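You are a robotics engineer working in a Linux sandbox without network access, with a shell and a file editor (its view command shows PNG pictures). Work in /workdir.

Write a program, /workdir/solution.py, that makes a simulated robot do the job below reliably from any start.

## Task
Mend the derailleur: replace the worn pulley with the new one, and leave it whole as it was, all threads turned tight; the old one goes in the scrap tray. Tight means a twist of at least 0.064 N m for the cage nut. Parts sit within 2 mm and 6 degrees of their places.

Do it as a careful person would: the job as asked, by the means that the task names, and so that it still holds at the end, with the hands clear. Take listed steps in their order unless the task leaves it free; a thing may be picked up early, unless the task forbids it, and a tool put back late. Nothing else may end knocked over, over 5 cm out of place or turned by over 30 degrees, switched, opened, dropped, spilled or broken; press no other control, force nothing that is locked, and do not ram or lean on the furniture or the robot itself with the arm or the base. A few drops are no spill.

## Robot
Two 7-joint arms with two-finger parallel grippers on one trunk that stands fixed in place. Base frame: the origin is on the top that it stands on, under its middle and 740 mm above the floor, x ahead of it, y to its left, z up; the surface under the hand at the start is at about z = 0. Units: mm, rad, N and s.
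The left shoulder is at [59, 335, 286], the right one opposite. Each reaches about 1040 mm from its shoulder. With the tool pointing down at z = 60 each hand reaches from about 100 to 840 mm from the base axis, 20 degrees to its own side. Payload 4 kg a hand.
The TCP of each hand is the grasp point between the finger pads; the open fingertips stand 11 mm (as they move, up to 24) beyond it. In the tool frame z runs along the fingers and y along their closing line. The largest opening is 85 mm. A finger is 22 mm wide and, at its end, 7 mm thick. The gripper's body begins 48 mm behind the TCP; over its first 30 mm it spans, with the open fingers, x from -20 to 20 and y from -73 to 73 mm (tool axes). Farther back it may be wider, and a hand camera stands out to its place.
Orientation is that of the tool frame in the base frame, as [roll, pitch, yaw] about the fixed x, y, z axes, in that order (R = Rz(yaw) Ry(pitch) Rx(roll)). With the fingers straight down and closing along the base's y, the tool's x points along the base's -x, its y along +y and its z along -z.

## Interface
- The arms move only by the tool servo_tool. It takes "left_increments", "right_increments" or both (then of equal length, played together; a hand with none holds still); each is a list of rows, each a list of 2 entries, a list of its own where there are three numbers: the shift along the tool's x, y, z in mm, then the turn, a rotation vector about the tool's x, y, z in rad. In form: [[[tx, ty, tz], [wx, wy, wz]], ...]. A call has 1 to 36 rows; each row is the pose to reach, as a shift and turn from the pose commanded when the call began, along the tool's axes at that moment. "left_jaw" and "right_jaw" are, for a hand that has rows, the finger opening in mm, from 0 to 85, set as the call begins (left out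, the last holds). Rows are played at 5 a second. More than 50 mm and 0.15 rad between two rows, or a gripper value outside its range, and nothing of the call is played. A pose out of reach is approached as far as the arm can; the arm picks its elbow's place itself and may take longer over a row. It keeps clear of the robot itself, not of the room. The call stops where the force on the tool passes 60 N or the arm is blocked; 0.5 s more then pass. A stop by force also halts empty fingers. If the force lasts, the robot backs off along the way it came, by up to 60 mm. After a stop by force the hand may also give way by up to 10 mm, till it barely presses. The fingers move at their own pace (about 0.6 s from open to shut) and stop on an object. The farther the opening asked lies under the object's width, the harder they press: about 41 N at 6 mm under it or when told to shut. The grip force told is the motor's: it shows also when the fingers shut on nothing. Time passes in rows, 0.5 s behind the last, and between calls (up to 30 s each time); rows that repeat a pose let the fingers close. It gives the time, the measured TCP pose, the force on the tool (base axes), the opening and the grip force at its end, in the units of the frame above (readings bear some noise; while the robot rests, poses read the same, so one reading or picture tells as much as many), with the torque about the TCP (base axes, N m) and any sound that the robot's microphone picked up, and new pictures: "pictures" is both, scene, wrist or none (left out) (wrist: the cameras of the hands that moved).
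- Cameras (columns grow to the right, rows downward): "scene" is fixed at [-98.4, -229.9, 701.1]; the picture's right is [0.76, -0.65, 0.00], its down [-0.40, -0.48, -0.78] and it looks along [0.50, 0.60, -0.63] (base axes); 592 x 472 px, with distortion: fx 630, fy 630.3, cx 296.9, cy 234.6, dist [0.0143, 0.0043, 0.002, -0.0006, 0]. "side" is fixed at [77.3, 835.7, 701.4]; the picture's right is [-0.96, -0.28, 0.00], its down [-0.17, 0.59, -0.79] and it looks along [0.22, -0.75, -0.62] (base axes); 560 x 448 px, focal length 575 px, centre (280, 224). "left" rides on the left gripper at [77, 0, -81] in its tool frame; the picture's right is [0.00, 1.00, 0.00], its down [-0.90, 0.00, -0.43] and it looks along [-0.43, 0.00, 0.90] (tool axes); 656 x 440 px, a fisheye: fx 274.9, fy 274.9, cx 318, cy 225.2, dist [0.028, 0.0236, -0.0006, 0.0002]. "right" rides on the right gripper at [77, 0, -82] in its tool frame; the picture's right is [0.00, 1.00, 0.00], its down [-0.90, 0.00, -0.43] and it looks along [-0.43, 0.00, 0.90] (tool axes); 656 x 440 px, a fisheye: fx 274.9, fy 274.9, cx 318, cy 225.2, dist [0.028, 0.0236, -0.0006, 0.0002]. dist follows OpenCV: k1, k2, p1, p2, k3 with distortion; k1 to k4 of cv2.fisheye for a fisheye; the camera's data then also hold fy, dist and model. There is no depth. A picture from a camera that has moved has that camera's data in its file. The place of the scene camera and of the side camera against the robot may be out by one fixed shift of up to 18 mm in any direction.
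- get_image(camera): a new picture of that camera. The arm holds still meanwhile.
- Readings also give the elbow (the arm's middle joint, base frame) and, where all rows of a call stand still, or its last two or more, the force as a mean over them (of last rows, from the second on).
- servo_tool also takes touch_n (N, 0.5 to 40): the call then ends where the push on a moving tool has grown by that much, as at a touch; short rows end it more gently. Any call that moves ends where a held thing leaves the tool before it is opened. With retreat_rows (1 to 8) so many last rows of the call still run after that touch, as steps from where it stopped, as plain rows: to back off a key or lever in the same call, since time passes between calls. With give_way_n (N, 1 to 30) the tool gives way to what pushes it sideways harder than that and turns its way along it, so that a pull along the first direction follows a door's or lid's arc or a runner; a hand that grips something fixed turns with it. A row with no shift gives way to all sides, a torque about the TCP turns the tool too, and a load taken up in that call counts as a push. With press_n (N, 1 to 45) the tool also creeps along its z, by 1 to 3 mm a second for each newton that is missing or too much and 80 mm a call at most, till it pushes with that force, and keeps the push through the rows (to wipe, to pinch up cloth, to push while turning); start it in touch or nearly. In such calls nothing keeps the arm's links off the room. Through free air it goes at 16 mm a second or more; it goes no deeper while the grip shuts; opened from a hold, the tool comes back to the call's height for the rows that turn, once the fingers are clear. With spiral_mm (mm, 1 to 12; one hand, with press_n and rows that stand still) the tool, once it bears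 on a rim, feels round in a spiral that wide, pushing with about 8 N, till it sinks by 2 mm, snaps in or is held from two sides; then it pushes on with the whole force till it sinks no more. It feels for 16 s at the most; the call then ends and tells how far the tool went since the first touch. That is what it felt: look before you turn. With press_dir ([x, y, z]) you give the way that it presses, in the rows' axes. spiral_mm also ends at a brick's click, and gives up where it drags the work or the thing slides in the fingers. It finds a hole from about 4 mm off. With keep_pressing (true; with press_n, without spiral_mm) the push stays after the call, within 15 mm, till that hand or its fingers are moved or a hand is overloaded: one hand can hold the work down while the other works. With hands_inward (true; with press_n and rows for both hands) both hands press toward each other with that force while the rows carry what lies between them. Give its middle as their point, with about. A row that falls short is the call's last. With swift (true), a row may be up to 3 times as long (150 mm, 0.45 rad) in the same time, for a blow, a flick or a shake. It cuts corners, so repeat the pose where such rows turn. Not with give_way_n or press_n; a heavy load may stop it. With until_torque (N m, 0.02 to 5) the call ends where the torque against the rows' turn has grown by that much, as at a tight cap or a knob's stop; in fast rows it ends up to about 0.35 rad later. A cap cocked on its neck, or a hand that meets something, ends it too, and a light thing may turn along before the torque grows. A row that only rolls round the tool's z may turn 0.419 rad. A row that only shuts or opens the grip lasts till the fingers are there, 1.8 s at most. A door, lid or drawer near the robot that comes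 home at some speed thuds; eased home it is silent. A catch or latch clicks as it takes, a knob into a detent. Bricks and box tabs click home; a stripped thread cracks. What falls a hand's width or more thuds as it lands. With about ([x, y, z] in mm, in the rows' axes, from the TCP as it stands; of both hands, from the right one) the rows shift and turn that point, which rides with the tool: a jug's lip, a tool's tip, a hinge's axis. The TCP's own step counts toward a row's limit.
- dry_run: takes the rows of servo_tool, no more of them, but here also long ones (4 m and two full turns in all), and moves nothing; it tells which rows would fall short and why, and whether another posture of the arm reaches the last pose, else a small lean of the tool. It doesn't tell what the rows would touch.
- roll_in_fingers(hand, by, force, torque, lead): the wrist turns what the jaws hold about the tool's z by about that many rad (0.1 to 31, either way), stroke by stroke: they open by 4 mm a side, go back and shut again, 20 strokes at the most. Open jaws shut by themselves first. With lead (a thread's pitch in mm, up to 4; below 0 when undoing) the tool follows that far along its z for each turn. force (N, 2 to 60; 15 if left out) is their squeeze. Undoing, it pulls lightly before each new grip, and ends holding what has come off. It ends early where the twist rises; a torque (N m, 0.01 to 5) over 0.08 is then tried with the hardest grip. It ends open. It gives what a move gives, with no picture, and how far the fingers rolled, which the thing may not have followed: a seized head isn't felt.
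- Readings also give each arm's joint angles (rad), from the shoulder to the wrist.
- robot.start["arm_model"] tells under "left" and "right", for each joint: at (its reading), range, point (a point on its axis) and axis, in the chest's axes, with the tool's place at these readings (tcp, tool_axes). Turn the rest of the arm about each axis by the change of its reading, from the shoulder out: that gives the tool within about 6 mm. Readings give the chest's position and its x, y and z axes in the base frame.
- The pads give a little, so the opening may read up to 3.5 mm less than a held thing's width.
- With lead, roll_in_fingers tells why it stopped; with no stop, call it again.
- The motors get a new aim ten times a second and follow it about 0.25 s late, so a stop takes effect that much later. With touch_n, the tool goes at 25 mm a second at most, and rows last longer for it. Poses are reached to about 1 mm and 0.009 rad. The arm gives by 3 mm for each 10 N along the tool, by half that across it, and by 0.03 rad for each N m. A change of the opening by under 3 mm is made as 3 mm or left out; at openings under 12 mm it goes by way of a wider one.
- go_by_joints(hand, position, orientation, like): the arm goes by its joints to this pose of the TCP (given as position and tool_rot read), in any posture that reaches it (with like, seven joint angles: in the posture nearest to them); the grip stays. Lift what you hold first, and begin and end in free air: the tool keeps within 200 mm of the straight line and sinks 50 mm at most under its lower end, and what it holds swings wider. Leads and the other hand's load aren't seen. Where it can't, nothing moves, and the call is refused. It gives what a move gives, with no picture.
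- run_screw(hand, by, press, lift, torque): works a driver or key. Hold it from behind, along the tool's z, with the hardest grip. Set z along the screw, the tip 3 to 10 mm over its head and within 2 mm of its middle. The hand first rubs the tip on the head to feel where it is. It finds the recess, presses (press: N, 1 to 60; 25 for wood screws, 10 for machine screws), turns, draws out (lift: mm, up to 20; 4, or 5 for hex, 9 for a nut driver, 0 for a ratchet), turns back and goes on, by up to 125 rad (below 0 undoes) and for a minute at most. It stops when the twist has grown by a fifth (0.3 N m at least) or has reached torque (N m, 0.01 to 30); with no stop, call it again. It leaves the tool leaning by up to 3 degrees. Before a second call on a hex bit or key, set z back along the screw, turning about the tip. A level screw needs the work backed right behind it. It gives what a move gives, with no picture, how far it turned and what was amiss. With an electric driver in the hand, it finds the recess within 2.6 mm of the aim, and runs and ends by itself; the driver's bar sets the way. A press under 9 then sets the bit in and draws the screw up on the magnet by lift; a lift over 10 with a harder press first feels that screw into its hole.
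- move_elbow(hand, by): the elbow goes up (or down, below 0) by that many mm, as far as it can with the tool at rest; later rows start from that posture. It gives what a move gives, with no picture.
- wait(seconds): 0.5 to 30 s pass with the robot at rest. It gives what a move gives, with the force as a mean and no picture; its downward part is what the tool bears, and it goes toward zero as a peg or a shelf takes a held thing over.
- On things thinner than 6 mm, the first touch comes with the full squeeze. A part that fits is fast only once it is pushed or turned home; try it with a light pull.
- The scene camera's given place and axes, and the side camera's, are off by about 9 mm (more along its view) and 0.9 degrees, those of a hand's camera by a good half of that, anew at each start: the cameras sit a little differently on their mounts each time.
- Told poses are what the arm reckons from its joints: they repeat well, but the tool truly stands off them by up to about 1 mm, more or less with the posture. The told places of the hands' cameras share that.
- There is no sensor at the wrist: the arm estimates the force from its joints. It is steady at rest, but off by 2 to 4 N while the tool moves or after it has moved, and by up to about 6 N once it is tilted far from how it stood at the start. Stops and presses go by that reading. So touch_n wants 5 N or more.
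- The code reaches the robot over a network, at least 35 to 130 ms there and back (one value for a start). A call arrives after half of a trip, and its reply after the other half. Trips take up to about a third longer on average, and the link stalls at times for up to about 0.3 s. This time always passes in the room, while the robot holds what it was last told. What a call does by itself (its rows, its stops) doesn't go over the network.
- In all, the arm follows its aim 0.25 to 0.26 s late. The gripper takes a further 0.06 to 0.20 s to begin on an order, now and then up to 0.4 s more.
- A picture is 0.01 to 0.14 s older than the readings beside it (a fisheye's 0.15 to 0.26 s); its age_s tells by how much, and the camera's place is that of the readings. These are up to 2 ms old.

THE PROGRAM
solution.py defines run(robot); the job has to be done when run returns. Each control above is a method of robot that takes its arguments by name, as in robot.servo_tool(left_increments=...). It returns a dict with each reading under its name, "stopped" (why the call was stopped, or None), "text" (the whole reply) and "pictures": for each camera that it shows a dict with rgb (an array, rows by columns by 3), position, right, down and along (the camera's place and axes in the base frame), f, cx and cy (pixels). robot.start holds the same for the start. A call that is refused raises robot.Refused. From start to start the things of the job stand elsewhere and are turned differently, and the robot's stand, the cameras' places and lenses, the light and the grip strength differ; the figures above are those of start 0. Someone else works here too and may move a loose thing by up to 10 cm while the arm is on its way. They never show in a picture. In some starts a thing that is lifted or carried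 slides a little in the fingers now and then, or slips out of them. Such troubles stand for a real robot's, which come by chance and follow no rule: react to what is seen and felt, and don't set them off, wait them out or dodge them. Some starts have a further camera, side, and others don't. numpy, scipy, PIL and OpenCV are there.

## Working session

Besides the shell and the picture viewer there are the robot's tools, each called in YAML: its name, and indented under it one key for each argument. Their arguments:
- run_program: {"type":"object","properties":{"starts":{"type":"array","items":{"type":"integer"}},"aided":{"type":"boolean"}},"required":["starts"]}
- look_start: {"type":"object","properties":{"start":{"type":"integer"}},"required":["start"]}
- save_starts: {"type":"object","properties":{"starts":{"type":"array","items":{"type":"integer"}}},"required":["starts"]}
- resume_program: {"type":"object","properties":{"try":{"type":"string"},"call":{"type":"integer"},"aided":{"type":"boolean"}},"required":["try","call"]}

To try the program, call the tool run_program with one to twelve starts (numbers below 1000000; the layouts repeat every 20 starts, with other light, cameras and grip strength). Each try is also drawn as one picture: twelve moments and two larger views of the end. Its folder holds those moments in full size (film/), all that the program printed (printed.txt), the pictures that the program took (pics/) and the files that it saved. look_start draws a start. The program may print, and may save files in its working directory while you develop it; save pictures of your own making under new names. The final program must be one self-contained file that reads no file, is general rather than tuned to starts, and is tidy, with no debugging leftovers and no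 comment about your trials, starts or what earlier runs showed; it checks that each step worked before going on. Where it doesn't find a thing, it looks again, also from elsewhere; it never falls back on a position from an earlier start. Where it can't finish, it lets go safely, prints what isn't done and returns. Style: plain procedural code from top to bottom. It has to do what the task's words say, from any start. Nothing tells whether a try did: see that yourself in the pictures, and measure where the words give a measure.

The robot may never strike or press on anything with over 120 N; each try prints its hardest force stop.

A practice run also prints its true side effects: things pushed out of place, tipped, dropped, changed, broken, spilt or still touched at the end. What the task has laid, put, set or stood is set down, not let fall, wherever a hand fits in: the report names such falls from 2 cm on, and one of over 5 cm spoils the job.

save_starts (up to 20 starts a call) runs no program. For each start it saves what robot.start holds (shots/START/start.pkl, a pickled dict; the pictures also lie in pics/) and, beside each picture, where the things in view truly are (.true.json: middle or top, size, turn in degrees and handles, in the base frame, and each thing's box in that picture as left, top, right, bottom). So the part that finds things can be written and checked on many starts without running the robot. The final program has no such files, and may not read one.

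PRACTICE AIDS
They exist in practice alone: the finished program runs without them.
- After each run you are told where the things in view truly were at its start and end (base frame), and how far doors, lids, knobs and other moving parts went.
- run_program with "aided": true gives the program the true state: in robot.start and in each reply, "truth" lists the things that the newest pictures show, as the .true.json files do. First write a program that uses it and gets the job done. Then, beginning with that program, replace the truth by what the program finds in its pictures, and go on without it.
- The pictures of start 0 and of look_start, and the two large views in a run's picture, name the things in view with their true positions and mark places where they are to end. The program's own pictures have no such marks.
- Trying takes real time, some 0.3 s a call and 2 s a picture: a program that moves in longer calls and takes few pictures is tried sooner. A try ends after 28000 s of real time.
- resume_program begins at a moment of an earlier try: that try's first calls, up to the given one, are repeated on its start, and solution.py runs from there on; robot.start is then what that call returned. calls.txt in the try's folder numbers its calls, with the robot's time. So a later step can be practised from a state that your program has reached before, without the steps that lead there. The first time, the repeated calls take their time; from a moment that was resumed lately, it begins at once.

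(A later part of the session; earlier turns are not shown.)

```bash
cd /workdir; cat dev/dbghead.py dev/build.py dev/resume.py dev/lg.sh dev/grid.py; ls runs; ls runs/014_start2 | head -30; grep -n "fingers rolled" runs/*/printed.txt | head -5
```

```text
import pickle, time, sys, traceback, os
_D = SimpleNamespace(t0=time.time(), n=0, fits=[], quiet=False)
np.set_printoptions(precision=3, suppress=True, linewidth=200)
def dbg(*a):
    print('##', *a)
def _where():
    names=[]; f=sys._getframe(2)
    while f and f.f_code.co_name not in ('run','mend'):
        if f.f_code.co_name not in ('note','servo'): names.append(f.f_code.co_name)
        f=f.f_back
    return '/'.join(names[::-1])
def dbg_reading(job):
    r=job.reading; p,R=measured(job); w=_where()
    extra=' | '.join(l for l in r['text'].split('\n') if not l.startswith(('right_','chest','left_','time_s','truth','stops so far')))
    if w.endswith('look') and not extra: return
    print('  %.1f rt%.0f %s p%s e%s F%s Tz%s w%s/%s %s'%(r['time_s'],time.time()-_D.t0,w,p,(p-job.p).round(1),r['left_force'],r['left_torque'][2],r['left_gripper_width'],r['left_grasp_force'],extra[:260]))
def dbg_picture(job,reply):
    _D.n+=1; _D.fits=[]
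    pic=reply['pictures']['left']
    T=[t for t in reply.get('truth',[]) if any(k in t['name'] for k in ('nut','plate','shield','pulley','stand','tray')) and 'end plate' not in t['name'] and 'block' not in t['name']]
    pickle.dump(dict(pic=pic,last={k:v for k,v in job.reading.items() if k not in('pictures','text')},truth=T,mount=job.mount,level=job.level,where=_where(),held=job.held and job.held.part.name),open('v%03d.pkl'%_D.n,'wb'))
    print('PIC',_D.n,_where(),' '.join('%s%s/%s/%s'%(t['name'].replace(' ','_'),[int(v) if v==int(v) else v for v in t.get('centre',t.get('top'))],t['yaw'],t.get('tilt')) for t in T))
def dbg_fit(image,pts,score,place,turn):
    if _D.quiet: return
    im=np.clip(image,0,255).astype(np.uint8)[:,:,::-1]; k=220/im.shape[0]
    im=cv2.resize(im,(220,220),interpolation=cv2.INTER_CUBIC).copy()
    for i,j in pts: cv2.circle(im,(int((j+.5)*k),int((i+.5)*k)),0,(0,255,0),-1)
    cv2.putText(im,'%d %.2f'%(_D.n,score),(2,14),0,0.5,(255,255,0),1)
    _D.fits.append(im); cv2.imwrite('f%03d_%d.png'%(_D.n,len(_D.fits)),im)
    print('   fit',_D.n,len(_D.fits),_where(),place.round(2),'%.3f'%turn,'score %.2f'%score)
def dbg_image(name,im):
    cv2.imwrite('%s%03d.png'%(name,_D.n),np.clip(im,0,255).astype(np.uint8)[:,:,::-1])
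def dbg_failure(job):
    print(traceback.format_exc())
    try:
        look(job)
        if not job.held: set_jaw(job,min(85,opening(job)+9))
        if job.stand:
            for k,v in enumerate(surveys(job)):
                if k==1: break
    except Exception as e: print('dbg failure',repr(e))
def dbg_check(job,step,part):
    d={k:v for k,v in vars(job).items() if k!='robot'}
    d['reading']={k:v for k,v in job.reading.items() if k!='pictures'}
    name='ck_%s_%s.pkl'%(step,part.name.replace(' ','_'))
    if not os.path.exists(name): pickle.dump(d,open(name,'wb'))
    print('## CHECK',name,job.reading['time_s'])
import sys,re
src=open('/workdir/dev/main.py').read()
if len(sys.argv)>1 and sys.argv[1]=='final':
    out=''.join(l for l in src.splitlines(True) if '#DBG' not in l)
else:
    out=src.replace('#DBGHEAD',open('/workdir/dev/dbghead.py').read())
    if len(sys.argv)>2: out+='\n'+open(sys.argv[2]).read()
open('/workdir/solution.py','w').write(out)
compile(out,'solution.py','exec'); print(len(out.splitlines()),'lines')
"""resume.py run checkpoint [code-file]: builds solution.py that goes on from a checkpoint; prints the call number."""
import sys,glob,pickle,base64,zlib,subprocess
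run=glob.glob('/workdir/runs/%s*'%sys.argv[1])[0]; ck=glob.glob(run+'/ck_*%s*.pkl'%sys.argv[2]); assert len(ck)==1,ck
raw=open(ck[0],'rb').read(); t=pickle.loads(raw)['reading']['time_s']
call=[l.split()[0] for l in open(run+'/calls.txt') if l.split()[2:3]==['s'] and abs(float(l.split()[1])-t)<0.051][0]
STEPS=[('take_off_first','handle(job,P.nuts[0],park)'),('take_off_second','handle(job,P.nuts[1],park)'),('take_off_cage','handle(job,P.plate,park)'),
('take_off_dust','handle(job,P.shield,park)'),('take_off_worn','handle(job,P.worn,scrap)')]+[('put_on_'+n,'dbg_check(job,"put_on",P.%s);handle(job,P.%s,put_on)'%(v,v)) for n,v in
 (('new','new'),('dust','shield'),('cage','plate'),('first','nuts[0]'),('second','nuts[1]'))]
k=[i for i,(n,c) in enumerate(STEPS) if n in ck[0]][0]
body=open(sys.argv[3]).read() if len(sys.argv)>3 else '\n'.join(c for n,c in STEPS[k:])+'\nsight_stand(job,jaw=85)'
tail='''
import base64,zlib
def mend(job):
    fresh=job.parts
    vars(job).update(pickle.loads(zlib.decompress(base64.b64decode(%r)))); P=job.parts
    for a,b in zip([*P.nuts,P.plate,P.shield,P.worn,P.new],[*fresh.nuts,fresh.plate,fresh.shield,fresh.worn,fresh.new]):
        for k,v in vars(b).items():
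            if k not in ('stud','place','turn') and (k not in ('on',) or not hasattr(a,k)): setattr(a,k,v)
%s
'''%(base64.b64encode(zlib.compress(raw)),''.join('    '+l+'\n' for l in body.split('\n')))
open('/tmp/tail.py','w').write(tail)
subprocess.run(['python3','/workdir/dev/build.py','dbg','/tmp/tail.py']); print(run.split('/')[-1],'call',call)
#!/bin/bash
# lg.sh run [pattern]
sed -e 's/left joints allow a turn about the tool.s z of: \[[^]]*\]//' -e 's/^\(PIC [0-9]* [^ ]*\).*/\1/' /workdir/runs/$1*/printed.txt | grep -E "${2:-.}" | cut -c1-${3:-230}
import sys, cv2, numpy as np, pickle
# grid.py out cols scale [crop x0,y0,x1,y1|-] files...
out,cols,sc,crop=sys.argv[1],int(sys.argv[2]),float(sys.argv[3]),sys.argv[4]
ims=[]
for f in sys.argv[5:]:
    im=pickle.load(open(f,'rb'))['pic']['rgb'][:,:,::-1] if f.endswith('.pkl') else cv2.imread(f)
    if crop!='-':
        x0,y0,x1,y1=map(int,crop.split(','));im=im[y0:y1,x0:x1]
    im=cv2.resize(im,None,fx=sc,fy=sc,interpolation=cv2.INTER_CUBIC if sc>1 else cv2.INTER_AREA).copy()
    cv2.putText(im,'/'.join(f.split('/')[-2:])[-28:],(4,16),0,0.55,(0,255,0),2)
    ims.append(im)
h=max(i.shape[0] for i in ims);w=max(i.shape[1] for i in ims)
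ims=[cv2.copyMakeBorder(i,0,h-i.shape[0],0,w-i.shape[1],0) for i in ims]
while len(ims)%cols: ims.append(ims[0]*0)
cv2.imwrite(out,np.vstack([np.hstack(ims[i:i+cols]) for i in range(0,len(ims),cols)]))
002_start0
003_start0
004_start0
005_start0
006_start0
007_start0
008_start0
009_start0
010_start0
011_start0
012_start0
013_start1
014_start11
014_start15
014_start2
015_start15
board008.png
calls.txt
ck_put_on_cage_plate.pkl
ck_put_on_dust_shield.pkl
ck_put_on_first_cage_nut.pkl
ck_put_on_new_pulley.pkl
ck_take_off_cage_plate.pkl
ck_take_off_dust_shield.pkl
ck_take_off_worn_pulley.pkl
ck_unscrew_first_cage_nut.pkl
ck_unscrew_second_cage_nut.pkl
f000_1.png
f000_2.png
f000_3.png
f001_1.png
f002_1.png
f002_2.png
f002_3.png
f003_1.png
f003_2.png
f003_3.png
f004_1.png
f004_2.png
f004_3.png
f005_1.png
f005_2.png
f005_3.png
f006_1.png
f006_2.png
f006_3.png
runs/003_start0/printed.txt:33:   TEXT: left_mean force: [-1.08, 0.28, -0.44] | left_joint angles: [0.559, 0.243, 0.696, 2.391, -0.298, 0.588, -1.19] | fingers rolled: -3.142 | strokes: 3
runs/003_start0/printed.txt:36:   TEXT: left_mean force: [-0.39, 1.17, 0.12] | left_joint angles: [0.55, 0.243, 0.695, 2.384, -0.302, 0.602, -1.183] | fingers rolled: -6.283 | strokes: 4
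runs/003_start0/printed.txt:38:dict_keys(['stopped', 'text', 'time_s', 'left_position', 'left_tool_rot', 'left_force', 'left_mean force', 'left_torque', 'left_gripper_width', 'left_grasp_force', 'left_joint angles', 'left_elbow', 'right_position', 'right_tool_rot', 'right_force', 'right_mean force', 'right_torque', 'right_gripper_width', 'right_grasp_force', 'right_joint angles', 'right_elbow', 'chest position', 'chest axes', 'fingers rolled', 'strokes', 'truth', 'pictures'])
runs/004_start0/printed.txt:2:   TEXT: left_mean force: [-0.12, 0.89, -0.36] | left_joint angles: [0.545, 0.243, 0.693, 2.379, -0.298, 0.609, -1.183] | fingers rolled: -6.283 | strokes: 4
runs/004_start0/printed.txt:5:   TEXT: left_mean force: [0.49, 0.77, -0.59] | left_joint angles: [0.539, 0.243, 0.689, 2.379, -0.302, 0.613, -1.175] | fingers rolled: -6.283 | strokes: 4
```

```bash
cd /workdir; cat > dev/names.py <<'E'
import ast,builtins,sys,symtable
src=open(sys.argv[1] if len(sys.argv)>1 else '/workdir/solution.py').read()
top=symtable.symtable(src,'s','exec')
defined={s.get_name() for s in top.get_symbols() if s.is_assigned() or s.is_imported() or s.is_namespace()}|set(dir(builtins))
used=set()
def walk(t):
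    for s in t.get_symbols():
        if s.is_referenced() and (s.is_global() or t is top):
            used.add(s.get_name())
            if s.get_name() not in defined: print('UNDEFINED',t.get_name(),s.get_name())
        if t is not top and s.is_local() and s.is_assigned() and not s.is_referenced() and not s.is_parameter() and s.get_name()!='_' and not t.get_children(): print('unused local',t.get_name(),s.get_name())
    for c in t.get_children(): walk(c)
walk(top)
print('unused globals',[n for n in defined-used-set(dir(builtins))])
print('long lines',[i+1 for i,l in enumerate(src.split('\n')) if len(l)>125][:20])
E
python3 dev/build.py final; python3 dev/names.py; python3 dev/build.py; python3 dev/names.py; nproc
```

```text
924 lines
unused local rectangle x
unused local rectangle y
unused local blueness g
unused local misfit tops
unused globals ['run']
long lines [119]
993 lines
unused local dbg_failure v
unused local rectangle x
unused local rectangle y
unused local blueness g
unused local misfit tops
unused globals ['run']
long lines [26, 28, 32, 33, 34, 167, 241]
2
```

run_program:
  starts: [3,4,5,6,7,8,9,10,11,12,13,15]
  aided: true

```text
start 3: the program crashed; ended at 354 s after 206 calls; force stops 0; side effects: dr plate is still touched; picture: runs/016_start3/film.png
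truly, at the start (base frame, mm): dust shield middle [315.0, 382.0, 88.0], turned -90.0 degrees; pulley middle [205.0, 230.0, 21.0], turned -90.0 degrees; dust shield middle [315.0, 318.0, 88.0], turned -90.0 degrees; pulley middle [315.0, 318.0, 82.0], turned -90.0 degrees; outer cage plate middle [315.0, 350.0, 92.0], turned -90.0 degrees; cage nut middle [315.0, 382.0, 98.0], turned -90.0 degrees; cage nut middle [315.0, 318.0, 98.0], turned -90.0 degrees; worn pulley middle [315.0, 382.0, 82.0], turned -90.0 degrees; scrap tray top [325.0, 192.0, 13.0], turned -90.0 degrees; pedal cage frame middle [385.0, 45.0, 65.0], turned -90.0 degrees; tread block middle [390.0, -52.0, 53.0], turned -90.0 degrees; tread block middle [310.0, -52.0, 53.0], turned -90.0 degrees; outer end plate middle [315.0, 45.0, 20.0], turned -90.0 degrees; black dust cap middle [248.0, 45.0, 22.0], turned -90.0 degrees; chrome barrel middle [245.0, -52.0, 52.0], turned -90.0 degrees; block board middle [290.0, 10.0, 14.0], turned -90.0 degrees
truly, at the end (base frame, mm): dust shield middle [315.0, 382.0, 88.0], turned -90.0 degrees; pulley middle [205.0, 230.0, 21.0], turned -90.0 degrees; dust shield middle [315.0, 318.0, 88.0], turned -90.0 degrees; pulley middle [315.0, 318.0, 82.0], turned -90.0 degrees; outer cage plate middle [315.0, 199.0, 236.0], turned -89.0 degrees; cage nut middle [389.0, 442.0, 14.0], turned 90.0 degrees; cage nut middle [290.0, 501.0, 14.0], turned 150.0 degrees; worn pulley middle [315.0, 382.0, 82.0], turned -90.0 degrees; scrap tray top [325.0, 192.0, 13.0], turned -90.0 degrees; scrap tray middle [325.0, 192.0, 22.0], turned -90.0 degrees; pedal cage frame middle [385.0, 45.0, 65.0], turned -90.0 degrees; derailleur stand middle [315.0, 346.0, 56.0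], turned -90.0 degrees; outer end plate middle [315.0, 45.0, 20.0], turned -90.0 degrees; black dust cap middle [248.0, 45.0, 22.0], turned -90.0 degrees; derailleur board middle [300.0, 350.0, 11.0], turned -90.0 degrees; brass block nut middle [190.0, 75.0, 21.0], turned -90.0 degrees
4]/150.0/0 worn_pulley[315, 382, 82]/-90.0/0 scrap_tray[325, 192, 13]/-90.0/None derailleur_stand[315, 346, 56]/-90.0/0 scrap_tray[325, 192, 22]/-90.0/0
  345.2 rt694 dbg_failure/surveys/look_at/fly/move p[313.7 350.8 146.3] e[-0.9  0.3  0.2] F[-1.4, -1.8, -0.9] Tz-0.4 w16.0/21.5 left joints allow a turn about the tool's z of: [4.538, -3.316]
  346.7 rt696 dbg_failure/surveys/look_at/fly/move p[314.  369.9 259.1] e[-0.4  0.1  0. ] F[-1.2, 0.1, 0.2] Tz-0.06 w16.0/21.1 left joints allow a turn about the tool's z of: [6.109, -1.571]
  347.6 rt697 dbg_failure/surveys/look_at/fly p[314.1 370.1 259.3] e[-0.3  0.3  0.2] F[-0.8, 0.0, 0.5] Tz-0.05 w16.0/20.7 
PIC 20 dbg_failure/surveys/look_at/look dust_shield[315, 382, 88]/-90.0/0 pulley[205, 230, 21]/-90.0/0 dust_shield[315, 318, 88]/-90.0/0 pulley[315, 318, 82]/-90.0/0 outer_cage_plate[314, 370, 236]/-89.0/0 cage_nut[389, 442, 14]/90.0/0 cage_nut[290, 501, 14]/150.0/0 worn_pulley[315, 382, 82]/-90.0/0 scrap_tray[325, 192, 13]/-90.0/None derailleur_stand[315, 346, 56]/-90.0/0 scrap_tray[325, 192, 22]/-90.0/0
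  351.0 rt702 dbg_failure/surveys/look_at/fly/move p[315.1 199.4 258.9] e[-0.3 -0.4 -0.2] F[-0.7, -2.1, 0.6] Tz-0.07 w16.0/20.8 left joints allow a turn about the tool's z of: [5.061, -0.873]
  351.9 rt704 dbg_failure/surveys/look_at/fly p[315.2 199.8 259. ] e[-0.2  0.  -0.1] F[-0.8, -2.1, 0.7] Tz-0.07 w16.0/21.0 
PIC 21 dbg_failure/surveys/look_at/look dust_shield[315, 382, 88]/-90.0/0 pulley[205, 230, 21]/-90.0/0 dust_shield[315, 318, 88]/-90.0/0 pulley[315, 318, 82]/-90.0/0 outer_cage_plate[315, 199, 236]/-89.0/0 cage_nut[389, 442, 14]/90.0/0 cage_nut[290, 501, 14]/150.0/0 worn_pulley[315, 382, 82]/-90.0/0 scrap_tray[325, 192, 13]/-90.0/None scrap_tray[325, 192, 22]/-90.0/0 derailleur_stand[315, 346, 56]/-90.0/0
Traceback (most recent call last):
  File "solution.py", line 993, in run
    let_go(job)
    ~~~~~~^^^^^
  File "solution.py", line 957, in let_go
    park(job)
    ~~~~^^^^^
  File "solution.py", line 725, in park
    place, yaw = free_spot(job, part, job.held.lean)
                 ~~~~~~~~~^^^^^^^^^^^^^^^^^^^^^^^^^^
  File "solution.py", line 654, in free_spot
    raise Failed("there is no free spot for the " + part.name)
<run_path>.Failed: there is no free spot for the cage plate

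start 4: the program ran to its end; ended at 853 s after 472 calls; force stops 0; side effects: none; picture: runs/016_start4/film.png
truly, at the start (base frame, mm): dust shield middle [365.0, 82.0, 88.0], turned -90.0 degrees; pulley middle [255.0, -70.0, 21.0], turned -90.0 degrees; dust shield middle [365.0, 18.0, 88.0], turned -90.0 degrees; pulley middle [365.0, 18.0, 82.0], turned -90.0 degrees; outer cage plate middle [365.0, 50.0, 92.0], turned -90.0 degrees; cage nut middle [365.0, 82.0, 98.0], turned -90.0 degrees; cage nut middle [365.0, 18.0, 98.0], turned -90.0 degrees; worn pulley middle [365.0, 82.0, 82.0], turned -90.0 degrees; scrap tray top [375.0, -108.0, 13.0], turned -90.0 degrees; pedal cage frame middle [435.0, -255.0, 65.0], turned -90.0 degrees; scrap tray middle [375.0, -108.0, 22.0], turned -90.0 degrees; outer end plate middle [365.0, -255.0, 20.0], turned -90.0 degrees; tread block middle [440.0, -352.0, 53.0], turned -90.0 degrees; derailleur leaflet middle [613.0, 65.0, 133.0], turned -91.0 degrees; black dust cap middle [298.0, -255.0, 22.0], turned -90.0 degrees; tread block middle [360.0, -352.0, 53.0], turned -90.0 degrees
truly, at the end (base frame, mm): dust shield middle [365.0, 83.0, 88.0], turned -90.0 degrees; pulley middle [365.0, 83.0, 82.0], turned -83.0 degrees; dust shield middle [365.0, 19.0, 88.0], turned -90.0 degrees; pulley middle [365.0, 18.0, 82.0], turned -90.0 degrees; outer cage plate middle [365.0, 51.0, 92.0], turned -90.0 degrees; cage nut middle [365.0, 83.0, 98.0], turned 60.0 degrees; cage nut middle [365.0, 19.0, 98.0], turned 59.0 degrees; worn pulley middle [377.0, -110.0, 17.0], turned 90.0 degrees; scrap tray top [376.0, -108.0, 13.0], turned -90.0 degrees; derailleur stand middle [365.0, 46.0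, 56.0], turned -90.0 degrees; derailleur board middle [350.0, 50.0, 11.0], turned -90.0 degrees; scrap tray middle [376.0, -108.0, 22.0], turned -90.0 degrees; derailleur leaflet middle [613.0, 65.0, 133.0], turned -91.0 degrees; pedal cage frame middle [435.0, -255.0, 65.0], turned -90.0 degrees; outer end plate middle [365.0, -255.0, 20.0], turned -90.0 degrees; brass block nut middle [240.0, -225.0, 21.0], turned -90.0 degrees
] Tz-0.02 w12.1/36.0 left joints allow a turn about the tool's z of: [2.094, -6.109]
  799.2 rt1553 handle/put_on/screw_down/set_jaw p[364.8  19.  119.7] e[0.4 0.4 0.3] F[2.0, -1.4, -1.1] Tz-0.13 w21.2/0.1 left joints allow a turn about the tool's z of: [2.094, -6.109]
  802.7 rt1554 handle/put_on/screw_down/spin p[364.9  18.8 119.9] e[0.5 0.2 0.5] F[1.7, -1.6, -1.5] Tz-0.09 w21.2/0.0 left joints allow a turn about the tool's z of: [6.109, -2.094]
  830.0 rt1630 handle/put_on/screw_down p[365.1  18.8 119. ] e[ 0.7  0.2 -0.4] F[2.3, -0.3, -1.0] Tz-0.01 w19.3/0.1 fingers rolled: 5.428 | strokes: 4 | stopped: the twist at the wrist rose to the torque asked for
## turned 39.21806926060653
  840.3 rt1662 handle/put_on/screw_down p[365.1  18.8 118.8] e[ 0.   0.  -0.2] F[2.3, -0.6, 0.3] Tz0.01 w19.3/0.1 fingers rolled: 0.035 | strokes: 2 | stopped: the twist at the wrist rose to the torque asked for
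## turned 39.25306926060653
  841.7 rt1662 handle/put_on/screw_down/feel/move p[364.9  18.8 132.9] e[-0.2  0.   0.1] F[2.3, 0.0, -1.0] Tz-0.03 w19.3/0.1 left joints allow a turn about the tool's z of: [3.84, -4.363]
  842.4 rt1663 sight_stand/look_at/fly/move p[364.9  19.2 147.1] e[-0.2  0.4  0.9] F[1.3, -1.2, 0.0] Tz-0.07 w19.3/0.0 left joints allow a turn about the tool's z of: [3.84, -4.363]
  847.2 rt1665 sight_stand/look_at/fly/move p[363.4  -1.7 146.7] e[-0.4 -0.3  0.5] F[1.9, -0.6, -0.6] Tz0.01 w85.1/0.0 left joints allow a turn about the tool's z of: [6.283, -1.745]
  848.1 rt1666 sight_stand/look_at/fly p[364.1  -1.9 146.5] e[ 0.3 -0.5  0.3] F[1.4, -0.2, -1.1] Tz-0.04 w85.1/0.0 
PIC 38 sight_stand/look_at/look dust_shield[365, 83, 88]/-90.0/0 pulley[365, 83, 82]/-83.0/0 dust_shield[365, 19, 88]/-90.0/0 pulley[365, 18, 82]/-90.0/0 outer_cage_plate[365, 51, 92]/-90.0/0 cage_nut[365, 83, 98]/60.0/0 cage_nut[365, 19, 98]/59.0/0 worn_pulley[377, -110, 17]/90.0/0 scrap_tray[376, -108, 13]/-90.0/None derailleur_stand[365, 46, 56]/-90.0/0 scrap_tray[376, -108, 22]/-90.0/0
   fit 38 1 sight_stand/match [364.79  49.27  29.56] -1.572 score 0.80
   fit 38 2 sight_stand/match [364.3   50.87  29.56] -1.569 score 0.74
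The derailleur is mended.
  851.1 rt1668 let_go/set_jaw p[363.9  -1.8 146.2] e[ 0.1 -0.4  0. ] F[1.4, 0.0, -0.9] Tz-0.02 w85.1/0.0 left joints allow a turn about the tool's z of: [6.283, -1.745]
  852.9 rt1669 let_go/move p[363.1  -1.3 259.4] e[-0.7  0.1  0.2] F[1.3, -0.5, -0.1] Tz-0.18 w85.1/0.0 left joints allow a turn about the tool's z of: [5.585, -1.571]

start 5: the program ran to its end; ended at 861 s after 493 calls; force stops 0; side effects: none; picture: runs/016_start5/film.png
truly, at the start (base frame, mm): dust shield middle [365.0, 82.0, 88.0], turned -90.0 degrees; pulley middle [255.0, -70.0, 21.0], turned -90.0 degrees; dust shield middle [365.0, 18.0, 88.0], turned -90.0 degrees; pulley middle [365.0, 18.0, 82.0], turned -90.0 degrees; outer cage plate middle [365.0, 50.0, 92.0], turned -90.0 degrees; cage nut middle [365.0, 82.0, 98.0], turned -90.0 degrees; cage nut middle [365.0, 18.0, 98.0], turned -90.0 degrees; worn pulley middle [365.0, 82.0, 82.0], turned -90.0 degrees; scrap tray top [365.0, -100.0, 13.0], turned -103.0 degrees; pedal cage frame middle [435.0, -255.0, 65.0], turned -90.0 degrees; tread block middle [440.0, -352.0, 53.0], turned -90.0 degrees; tread block middle [360.0, -352.0, 53.0], turned -90.0 degrees; outer end plate middle [365.0, -255.0, 20.0], turned -90.0 degrees; block board middle [340.0, -290.0, 14.0], turned -90.0 degrees; scrap tray middle [365.0, -100.0, 22.0], turned -103.0 degrees; black dust cap middle [298.0, -255.0, 22.0], turned -90.0 degrees
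truly, at the end (base frame, mm): dust shield middle [365.0, 82.0, 88.0], turned -91.0 degrees; pulley middle [365.0, 82.0, 82.0], turned -81.0 degrees; pulley middle [366.0, 18.0, 82.0], turned -90.0 degrees; outer cage plate middle [365.0, 51.0, 92.0], turned -90.0 degrees; cage nut middle [365.0, 82.0, 98.0], turned 59.0 degrees; cage nut middle [366.0, 18.0, 98.0], turned 64.0 degrees; worn pulley middle [367.0, -103.0, 17.0], turned 168.0 degrees; scrap tray top [365.0, -100.0, 13.0], turned -103.0 degrees; derailleur stand middle [366.0, 46.0, 56.0], turned -90.0 degrees; derailleur board middle [350.0, 50.0, 11.0], turned -90.0 degrees; scrap tray middle [365.0, -100.0, 22.0], turned -103.0 degrees; derailleur leaflet middle [618.0, 53.0, 133.0], turned -89.0 degrees; pedal cage frame middle [435.0, -255.0, 65.0], turned -90.0 degrees; outer end plate middle [365.0, -255.0, 20.0], turned -90.0 degrees; brass block nut middle [240.0, -225.0, 21.0], turned -90.0 degrees; tread block middle [360.0, -352.0, 53.0], turned -90.0 degrees
 -0.2] Tz0.11 w12.0/39.2 left joints allow a turn about the tool's z of: [2.094, -6.109]
  807.7 rt1622 handle/put_on/screw_down/set_jaw p[365.1  18.5 118.9] e[ 1.  -0.5  0.2] F[0.7, 2.2, -0.4] Tz0.23 w21.2/0.0 left joints allow a turn about the tool's z of: [2.094, -6.109]
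  811.1 rt1624 handle/put_on/screw_down/spin p[364.6  17.3 118.7] e[ 0.5 -1.7  0. ] F[0.0, 0.8, 0.4] Tz0.14 w21.2/0.0 left joints allow a turn about the tool's z of: [6.109, -2.094]
  838.6 rt1704 handle/put_on/screw_down p[364.5  18.4 118. ] e[ 0.4 -0.6 -0.7] F[-0.4, 1.9, -1.0] Tz0.15 w19.1/0.1 fingers rolled: 5.428 | strokes: 4 | stopped: the twist at the wrist rose to the torque asked for
## turned 39.21787236371263
  849.7 rt1733 handle/put_on/screw_down p[364.5  18.4 117.9] e[ 0.   0.  -0.1] F[-0.5, 1.9, -0.1] Tz0.08 w19.1/0.1 fingers rolled: 0.017 | strokes: 2 | stopped: the twist at the wrist rose to the torque asked for
## turned 39.23487236371263
  851.0 rt1734 handle/put_on/screw_down/feel/move p[364.5  18.8 132.4] e[0.  0.4 0.5] F[-0.3, 1.6, -1.3] Tz0.21 w19.1/0.0 left joints allow a turn about the tool's z of: [3.84, -4.363]
  851.7 rt1734 sight_stand/look_at/fly/move p[364.5  17.9 146.9] e[ 0.  -0.5  0.9] F[0.6, 1.3, -0.4] Tz0.07 w19.1/0.1 left joints allow a turn about the tool's z of: [3.84, -4.363]
  856.3 rt1736 sight_stand/look_at/fly/move p[364.5  -1.5 145.9] e[-0.1  0.  -0.1] F[-0.2, 2.0, 0.2] Tz0.15 w85.1/0.1 left joints allow a turn about the tool's z of: [6.283, -1.745]
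  857.1 rt1737 sight_stand/look_at/fly p[364.7  -1.3 145.8] e[ 0.1  0.2 -0.2] F[-0.4, 1.5, -0.4] Tz0.17 w85.1/0.2 
PIC 42 sight_stand/look_at/look dust_shield[365, 82, 88]/-91.0/0 pulley[365, 82, 82]/-81.0/0 dust_shield[366, 18, 88]/-90.0/0 pulley[366, 18, 82]/-90.0/0 outer_cage_plate[365, 51, 92]/-90.0/0 cage_nut[365, 82, 98]/59.0/0 cage_nut[366, 18, 98]/64.0/0 worn_pulley[367, -103, 17]/168.0/0 scrap_tray[365, -100, 13]/-103.0/None derailleur_stand[366, 46, 56]/-90.0/0 scrap_tray[365, -100, 22]/-103.0/0
   fit 42 1 sight_stand/match [365.61  49.32  29.36] -1.573 score 0.77
   fit 42 2 sight_stand/match [365.32  50.85  29.36] -1.568 score 0.73
The derailleur is mended.
  859.0 rt1738 let_go/set_jaw p[364.7  -1.4 145.9] e[ 0.1  0.1 -0.1] F[-0.5, 1.6, -0.5] Tz0.17 w85.1/0.0 left joints allow a turn about the tool's z of: [6.283, -1.745]
  860.7 rt1739 let_go/move p[365.   -1.4 258.9] e[ 0.4  0.1 -0.1] F[0.0, 1.9, -1.6] Tz0.08 w85.1/0.1 left joints allow a turn about the tool's z of: [5.585, -1.571]

start 6: the program ran to its end; ended at 926 s after 478 calls; force stops 0; side effects: none; picture: runs/016_start6/film.png
truly, at the start (base frame, mm): dust shield middle [365.0, 332.0, 88.0], turned -90.0 degrees; pulley middle [255.0, 180.0, 21.0], turned -90.0 degrees; dust shield middle [365.0, 268.0, 88.0], turned -90.0 degrees; pulley middle [365.0, 268.0, 82.0], turned -90.0 degrees; outer cage plate middle [365.0, 300.0, 92.0], turned -90.0 degrees; cage nut middle [365.0, 332.0, 98.0], turned -90.0 degrees; cage nut middle [365.0, 268.0, 98.0], turned -90.0 degrees; worn pulley middle [365.0, 332.0, 82.0], turned -90.0 degrees; scrap tray top [359.0, 150.0, 13.0], turned -80.0 degrees; pedal cage frame middle [435.0, -5.0, 65.0], turned -90.0 degrees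; tread block middle [360.0, -102.0, 53.0], turned -90.0 degrees; tread block middle [440.0, -102.0, 53.0], turned -90.0 degrees; outer end plate middle [365.0, -5.0, 20.0], turned -90.0 degrees; chrome barrel middle [295.0, -102.0, 52.0], turned -90.0 degrees; black dust cap middle [298.0, -5.0, 22.0], turned -90.0 degrees; block board middle [340.0, -40.0, 14.0], turned -90.0 degrees
truly, at the end (base frame, mm): dust shield middle [364.0, 332.0, 88.0], turned -89.0 degrees; pulley middle [364.0, 332.0, 82.0], turned -15.0 degrees; dust shield middle [364.0, 268.0, 88.0], turned -90.0 degrees; pulley middle [364.0, 268.0, 82.0], turned -90.0 degrees; outer cage plate middle [364.0, 300.0, 92.0], turned -90.0 degrees; cage nut middle [364.0, 332.0, 98.0], turned 60.0 degrees; cage nut middle [364.0, 268.0, 98.0], turned 62.0 degrees; worn pulley middle [361.0, 151.0, 17.0], turned -171.0 degrees; scrap tray top [359.0, 150.0, 13.0], turned -80.0 degrees; derailleur stand middle [364.0, 295.0, 56.0], turned -90.0 degrees; derailleur board middle [350.0, 300.0, 11.0], turned -90.0 degrees; scrap tray middle [359.0, 150.0, 22.0], turned -80.0 degrees; derailleur leaflet middle [614.0, 300.0, 133.0], turned -91.0 degrees; pedal cage frame middle [435.0, -5.0, 65.0], turned -90.0 degrees; outer end plate middle [365.0, -5.0, 20.0], turned -90.0 degrees; brass block nut middle [240.0, 25.0, 21.0], turned -90.0 degrees
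n p[364.5 268.1 119.9] e[-0.4 -0.5  0.3] F[-4.3, -1.2, -2.0] Tz0.09 w11.9/20.4 left joints allow a turn about the tool's z of: [2.443, -6.283]
  856.1 rt1788 handle/put_on/screw_down/set_jaw p[364.6 268.2 119.9] e[-0.3 -0.4  0.3] F[-1.5, -0.4, -0.3] Tz0.17 w21.7/0.1 left joints allow a turn about the tool's z of: [2.443, -6.283]
  859.6 rt1789 handle/put_on/screw_down/spin p[364.2 267.4 119.6] e[-0.7 -1.2  0. ] F[-1.9, 0.9, -1.4] Tz0.09 w21.7/0.1 left joints allow a turn about the tool's z of: [6.283, -2.443]
  902.4 rt1916 handle/put_on/screw_down p[364.  268.6 117.8] e[-0.9  0.  -1.8] F[-2.5, 1.1, -0.2] Tz0.12 w19.6/0.2 fingers rolled: 7.994 | strokes: 6
## turned 41.2037153859836
  913.5 rt1941 handle/put_on/screw_down p[363.9 268.8 117.8] e[-0.1  0.2  0. ] F[-2.6, -0.2, -1.2] Tz0.04 w19.6/0.1 fingers rolled: 0.035 | strokes: 2 | stopped: the twist at the wrist rose to the torque asked for
## turned 41.238715385983596
  914.9 rt1941 handle/put_on/screw_down/feel/move p[363.8 268.4 131.7] e[-0.1 -0.4 -0.1] F[-2.2, 1.0, -3.6] Tz0.0 w19.6/0.1 left joints allow a turn about the tool's z of: [3.665, -5.411]
  915.8 rt1942 sight_stand/look_at/fly/move p[363.9 268.6 146.1] e[ 0.  -0.2  0.4] F[-1.8, -0.3, -3.1] Tz0.0 w19.6/0.1 left joints allow a turn about the tool's z of: [3.665, -5.411]
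  920.8 rt1944 sight_stand/look_at/fly/move p[365.3 248.4 145.8] e[0.2 0.2 0.1] F[-2.1, 0.8, 0.5] Tz0.16 w85.0/0.1 left joints allow a turn about the tool's z of: [6.283, -2.793]
  921.7 rt1944 sight_stand/look_at/fly p[365.2 248.  145.9] e[ 0.1 -0.2  0.2] F[-2.1, 1.0, 0.4] Tz0.19 w85.0/0.0 
PIC 39 sight_stand/look_at/look dust_shield[364, 332, 88]/-89.0/0 pulley[364, 332, 82]/-15.0/0 dust_shield[364, 268, 88]/-90.0/0 pulley[364, 268, 82]/-90.0/0 outer_cage_plate[364, 300, 92]/-90.0/0 cage_nut[364, 332, 98]/60.0/0 cage_nut[364, 268, 98]/62.0/0 worn_pulley[361, 151, 17]/-171.0/0 scrap_tray[359, 150, 13]/-80.0/None derailleur_stand[364, 295, 56]/-90.0/0 scrap_tray[359, 150, 22]/-80.0/0
   fit 39 1 sight_stand/match [364.49 300.13  29.06] -1.562 score 0.80
   fit 39 2 sight_stand/match [364.25 300.6   29.06] -1.564 score 0.76
The derailleur is mended.
  923.9 rt1946 let_go/set_jaw p[365.2 248.  145.9] e[ 0.1 -0.2  0.2] F[-2.0, 1.0, 0.4] Tz0.2 w85.0/0.1 left joints allow a turn about the tool's z of: [6.283, -2.793]
  925.7 rt1946 let_go/move p[364.7 248.3 259. ] e[-0.4  0.1  0.3] F[-2.1, 1.6, -0.1] Tz0.15 w85.0/0.1 left joints allow a turn about the tool's z of: [4.887, -1.222]

start 7: the program ran to its end; ended at 855 s after 482 calls; force stops 0; side effects: none; picture: runs/016_start7/film.png
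truly, at the start (base frame, mm): dust shield middle [365.0, 82.0, 88.0], turned -90.0 degrees; pulley middle [255.0, -70.0, 21.0], turned -90.0 degrees; dust shield middle [365.0, 18.0, 88.0], turned -90.0 degrees; pulley middle [365.0, 18.0, 82.0], turned -90.0 degrees; outer cage plate middle [365.0, 50.0, 92.0], turned -90.0 degrees; cage nut middle [365.0, 82.0, 98.0], turned -90.0 degrees; cage nut middle [365.0, 18.0, 98.0], turned -90.0 degrees; worn pulley middle [365.0, 82.0, 82.0], turned -90.0 degrees; scrap tray top [375.0, -108.0, 13.0], turned -90.0 degrees; pedal cage frame middle [435.0, -255.0, 65.0], turned -90.0 degrees; tread block middle [440.0, -352.0, 53.0], turned -90.0 degrees; outer end plate middle [365.0, -255.0, 20.0], turned -90.0 degrees; tread block middle [360.0, -352.0, 53.0], turned -90.0 degrees; scrap tray middle [375.0, -108.0, 22.0], turned -90.0 degrees; block board middle [340.0, -290.0, 14.0], turned -90.0 degrees; black dust cap middle [298.0, -255.0, 22.0], turned -90.0 degrees
truly, at the end (base frame, mm): dust shield middle [365.0, 81.0, 88.0], turned -89.0 degrees; pulley middle [365.0, 81.0, 82.0], turned -82.0 degrees; dust shield middle [364.0, 18.0, 88.0], turned -90.0 degrees; pulley middle [364.0, 17.0, 82.0], turned -90.0 degrees; outer cage plate middle [365.0, 49.0, 92.0], turned -90.0 degrees; cage nut middle [365.0, 82.0, 98.0], turned 59.0 degrees; cage nut middle [364.0, 18.0, 98.0], turned 59.0 degrees; worn pulley middle [378.0, -110.0, 17.0], turned 91.0 degrees; scrap tray top [375.0, -108.0, 13.0], turned -90.0 degrees; derailleur stand middle [364.0, 45.0, 56.0], turned -90.0 degrees; derailleur board middle [350.0, 50.0, 11.0], turned -90.0 degrees; scrap tray middle [375.0, -108.0, 22.0], turned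 -90.0 degrees; derailleur leaflet middle [609.0, 66.0, 133.0], turned -90.0 degrees; pedal cage frame middle [435.0, -255.0, 65.0], turned -90.0 degrees; outer end plate middle [365.0, -255.0, 20.0], turned -90.0 degrees; brass block nut middle [240.0, -225.0, 21.0], turned -90.0 degrees
6, -0.4, -0.2] Tz0.15 w11.8/40.2 left joints allow a turn about the tool's z of: [2.094, -6.109]
  800.1 rt1552 handle/put_on/screw_down/set_jaw p[362.8  18.  120.2] e[-0.4 -0.7  0.5] F[0.7, 1.2, 0.5] Tz0.13 w21.1/0.2 left joints allow a turn about the tool's z of: [2.094, -6.109]
  803.6 rt1554 handle/put_on/screw_down/spin p[362.8  18.1 119.8] e[-0.4 -0.6  0.1] F[0.8, 1.2, 0.7] Tz-0.01 w21.1/0.1 left joints allow a turn about the tool's z of: [6.109, -2.094]
  831.2 rt1643 handle/put_on/screw_down p[363.2  18.2 118.9] e[-0.  -0.5 -0.8] F[1.9, 1.2, 0.2] Tz0.1 w19.2/0.0 fingers rolled: 5.411 | strokes: 4 | stopped: the twist at the wrist rose to the torque asked for
## turned 39.195822407793855
  842.6 rt1684 handle/put_on/screw_down p[363.2  18.3 118.8] e[ 0.   0.1 -0.1] F[0.8, 1.7, 0.8] Tz0.05 w19.2/0.0 fingers rolled: 0.017 | strokes: 2 | stopped: the twist at the wrist rose to the torque asked for
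## turned 39.21282240779386
  844.0 rt1685 handle/put_on/screw_down/feel/move p[363.4  17.7 133. ] e[ 0.2 -0.6  0.2] F[1.1, 2.2, -1.0] Tz-0.17 w19.2/0.0 left joints allow a turn about the tool's z of: [3.84, -4.363]
  844.8 rt1686 sight_stand/look_at/fly/move p[363.2  18.6 147.1] e[0.  0.3 0.5] F[0.8, 1.6, 0.5] Tz-0.12 w19.2/0.1 left joints allow a turn about the tool's z of: [3.84, -4.363]
  849.5 rt1688 sight_stand/look_at/fly/move p[361.9  -2.3 146.5] e[-1.  -0.4 -0.1] F[0.6, 1.3, -0.8] Tz0.04 w84.7/0.1 left joints allow a turn about the tool's z of: [6.283, -1.745]
  850.3 rt1688 sight_stand/look_at/fly p[363.   -1.3 146.5] e[ 0.1  0.6 -0.1] F[0.0, 1.3, -0.7] Tz0.01 w84.7/0.1 
PIC 39 sight_stand/look_at/look dust_shield[365, 81, 88]/-89.0/0 pulley[365, 81, 82]/-82.0/0 dust_shield[364, 18, 88]/-90.0/0 pulley[364, 17, 82]/-90.0/0 outer_cage_plate[365, 49, 92]/-90.0/0 cage_nut[365, 82, 98]/59.0/0 cage_nut[364, 18, 98]/59.0/0 worn_pulley[378, -110, 17]/91.0/0 scrap_tray[375, -108, 13]/-90.0/None derailleur_stand[364, 45, 56]/-90.0/0 scrap_tray[375, -108, 22]/-90.0/0
   fit 39 1 sight_stand/match [363.49  48.82  29.96] -1.576 score 0.80
   fit 39 2 sight_stand/match [363.08  50.38  29.96] -1.577 score 0.76
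The derailleur is mended.
  853.3 rt1691 let_go/set_jaw p[362.8  -1.7 146.5] e[-0.1  0.2 -0.1] F[0.1, 0.9, -0.5] Tz0.02 w84.7/0.0 left joints allow a turn about the tool's z of: [6.283, -1.745]
  855.1 rt1691 let_go/move p[362.5  -1.4 260. ] e[-0.4  0.5  0.4] F[0.6, 1.7, -1.8] Tz-0.13 w84.7/0.1 left joints allow a turn about the tool's z of: [5.585, -1.571]

start 8: the program ran to its end; ended at 48 s after 39 calls; force stops 0; side effects: none; picture: runs/016_start8/film.png
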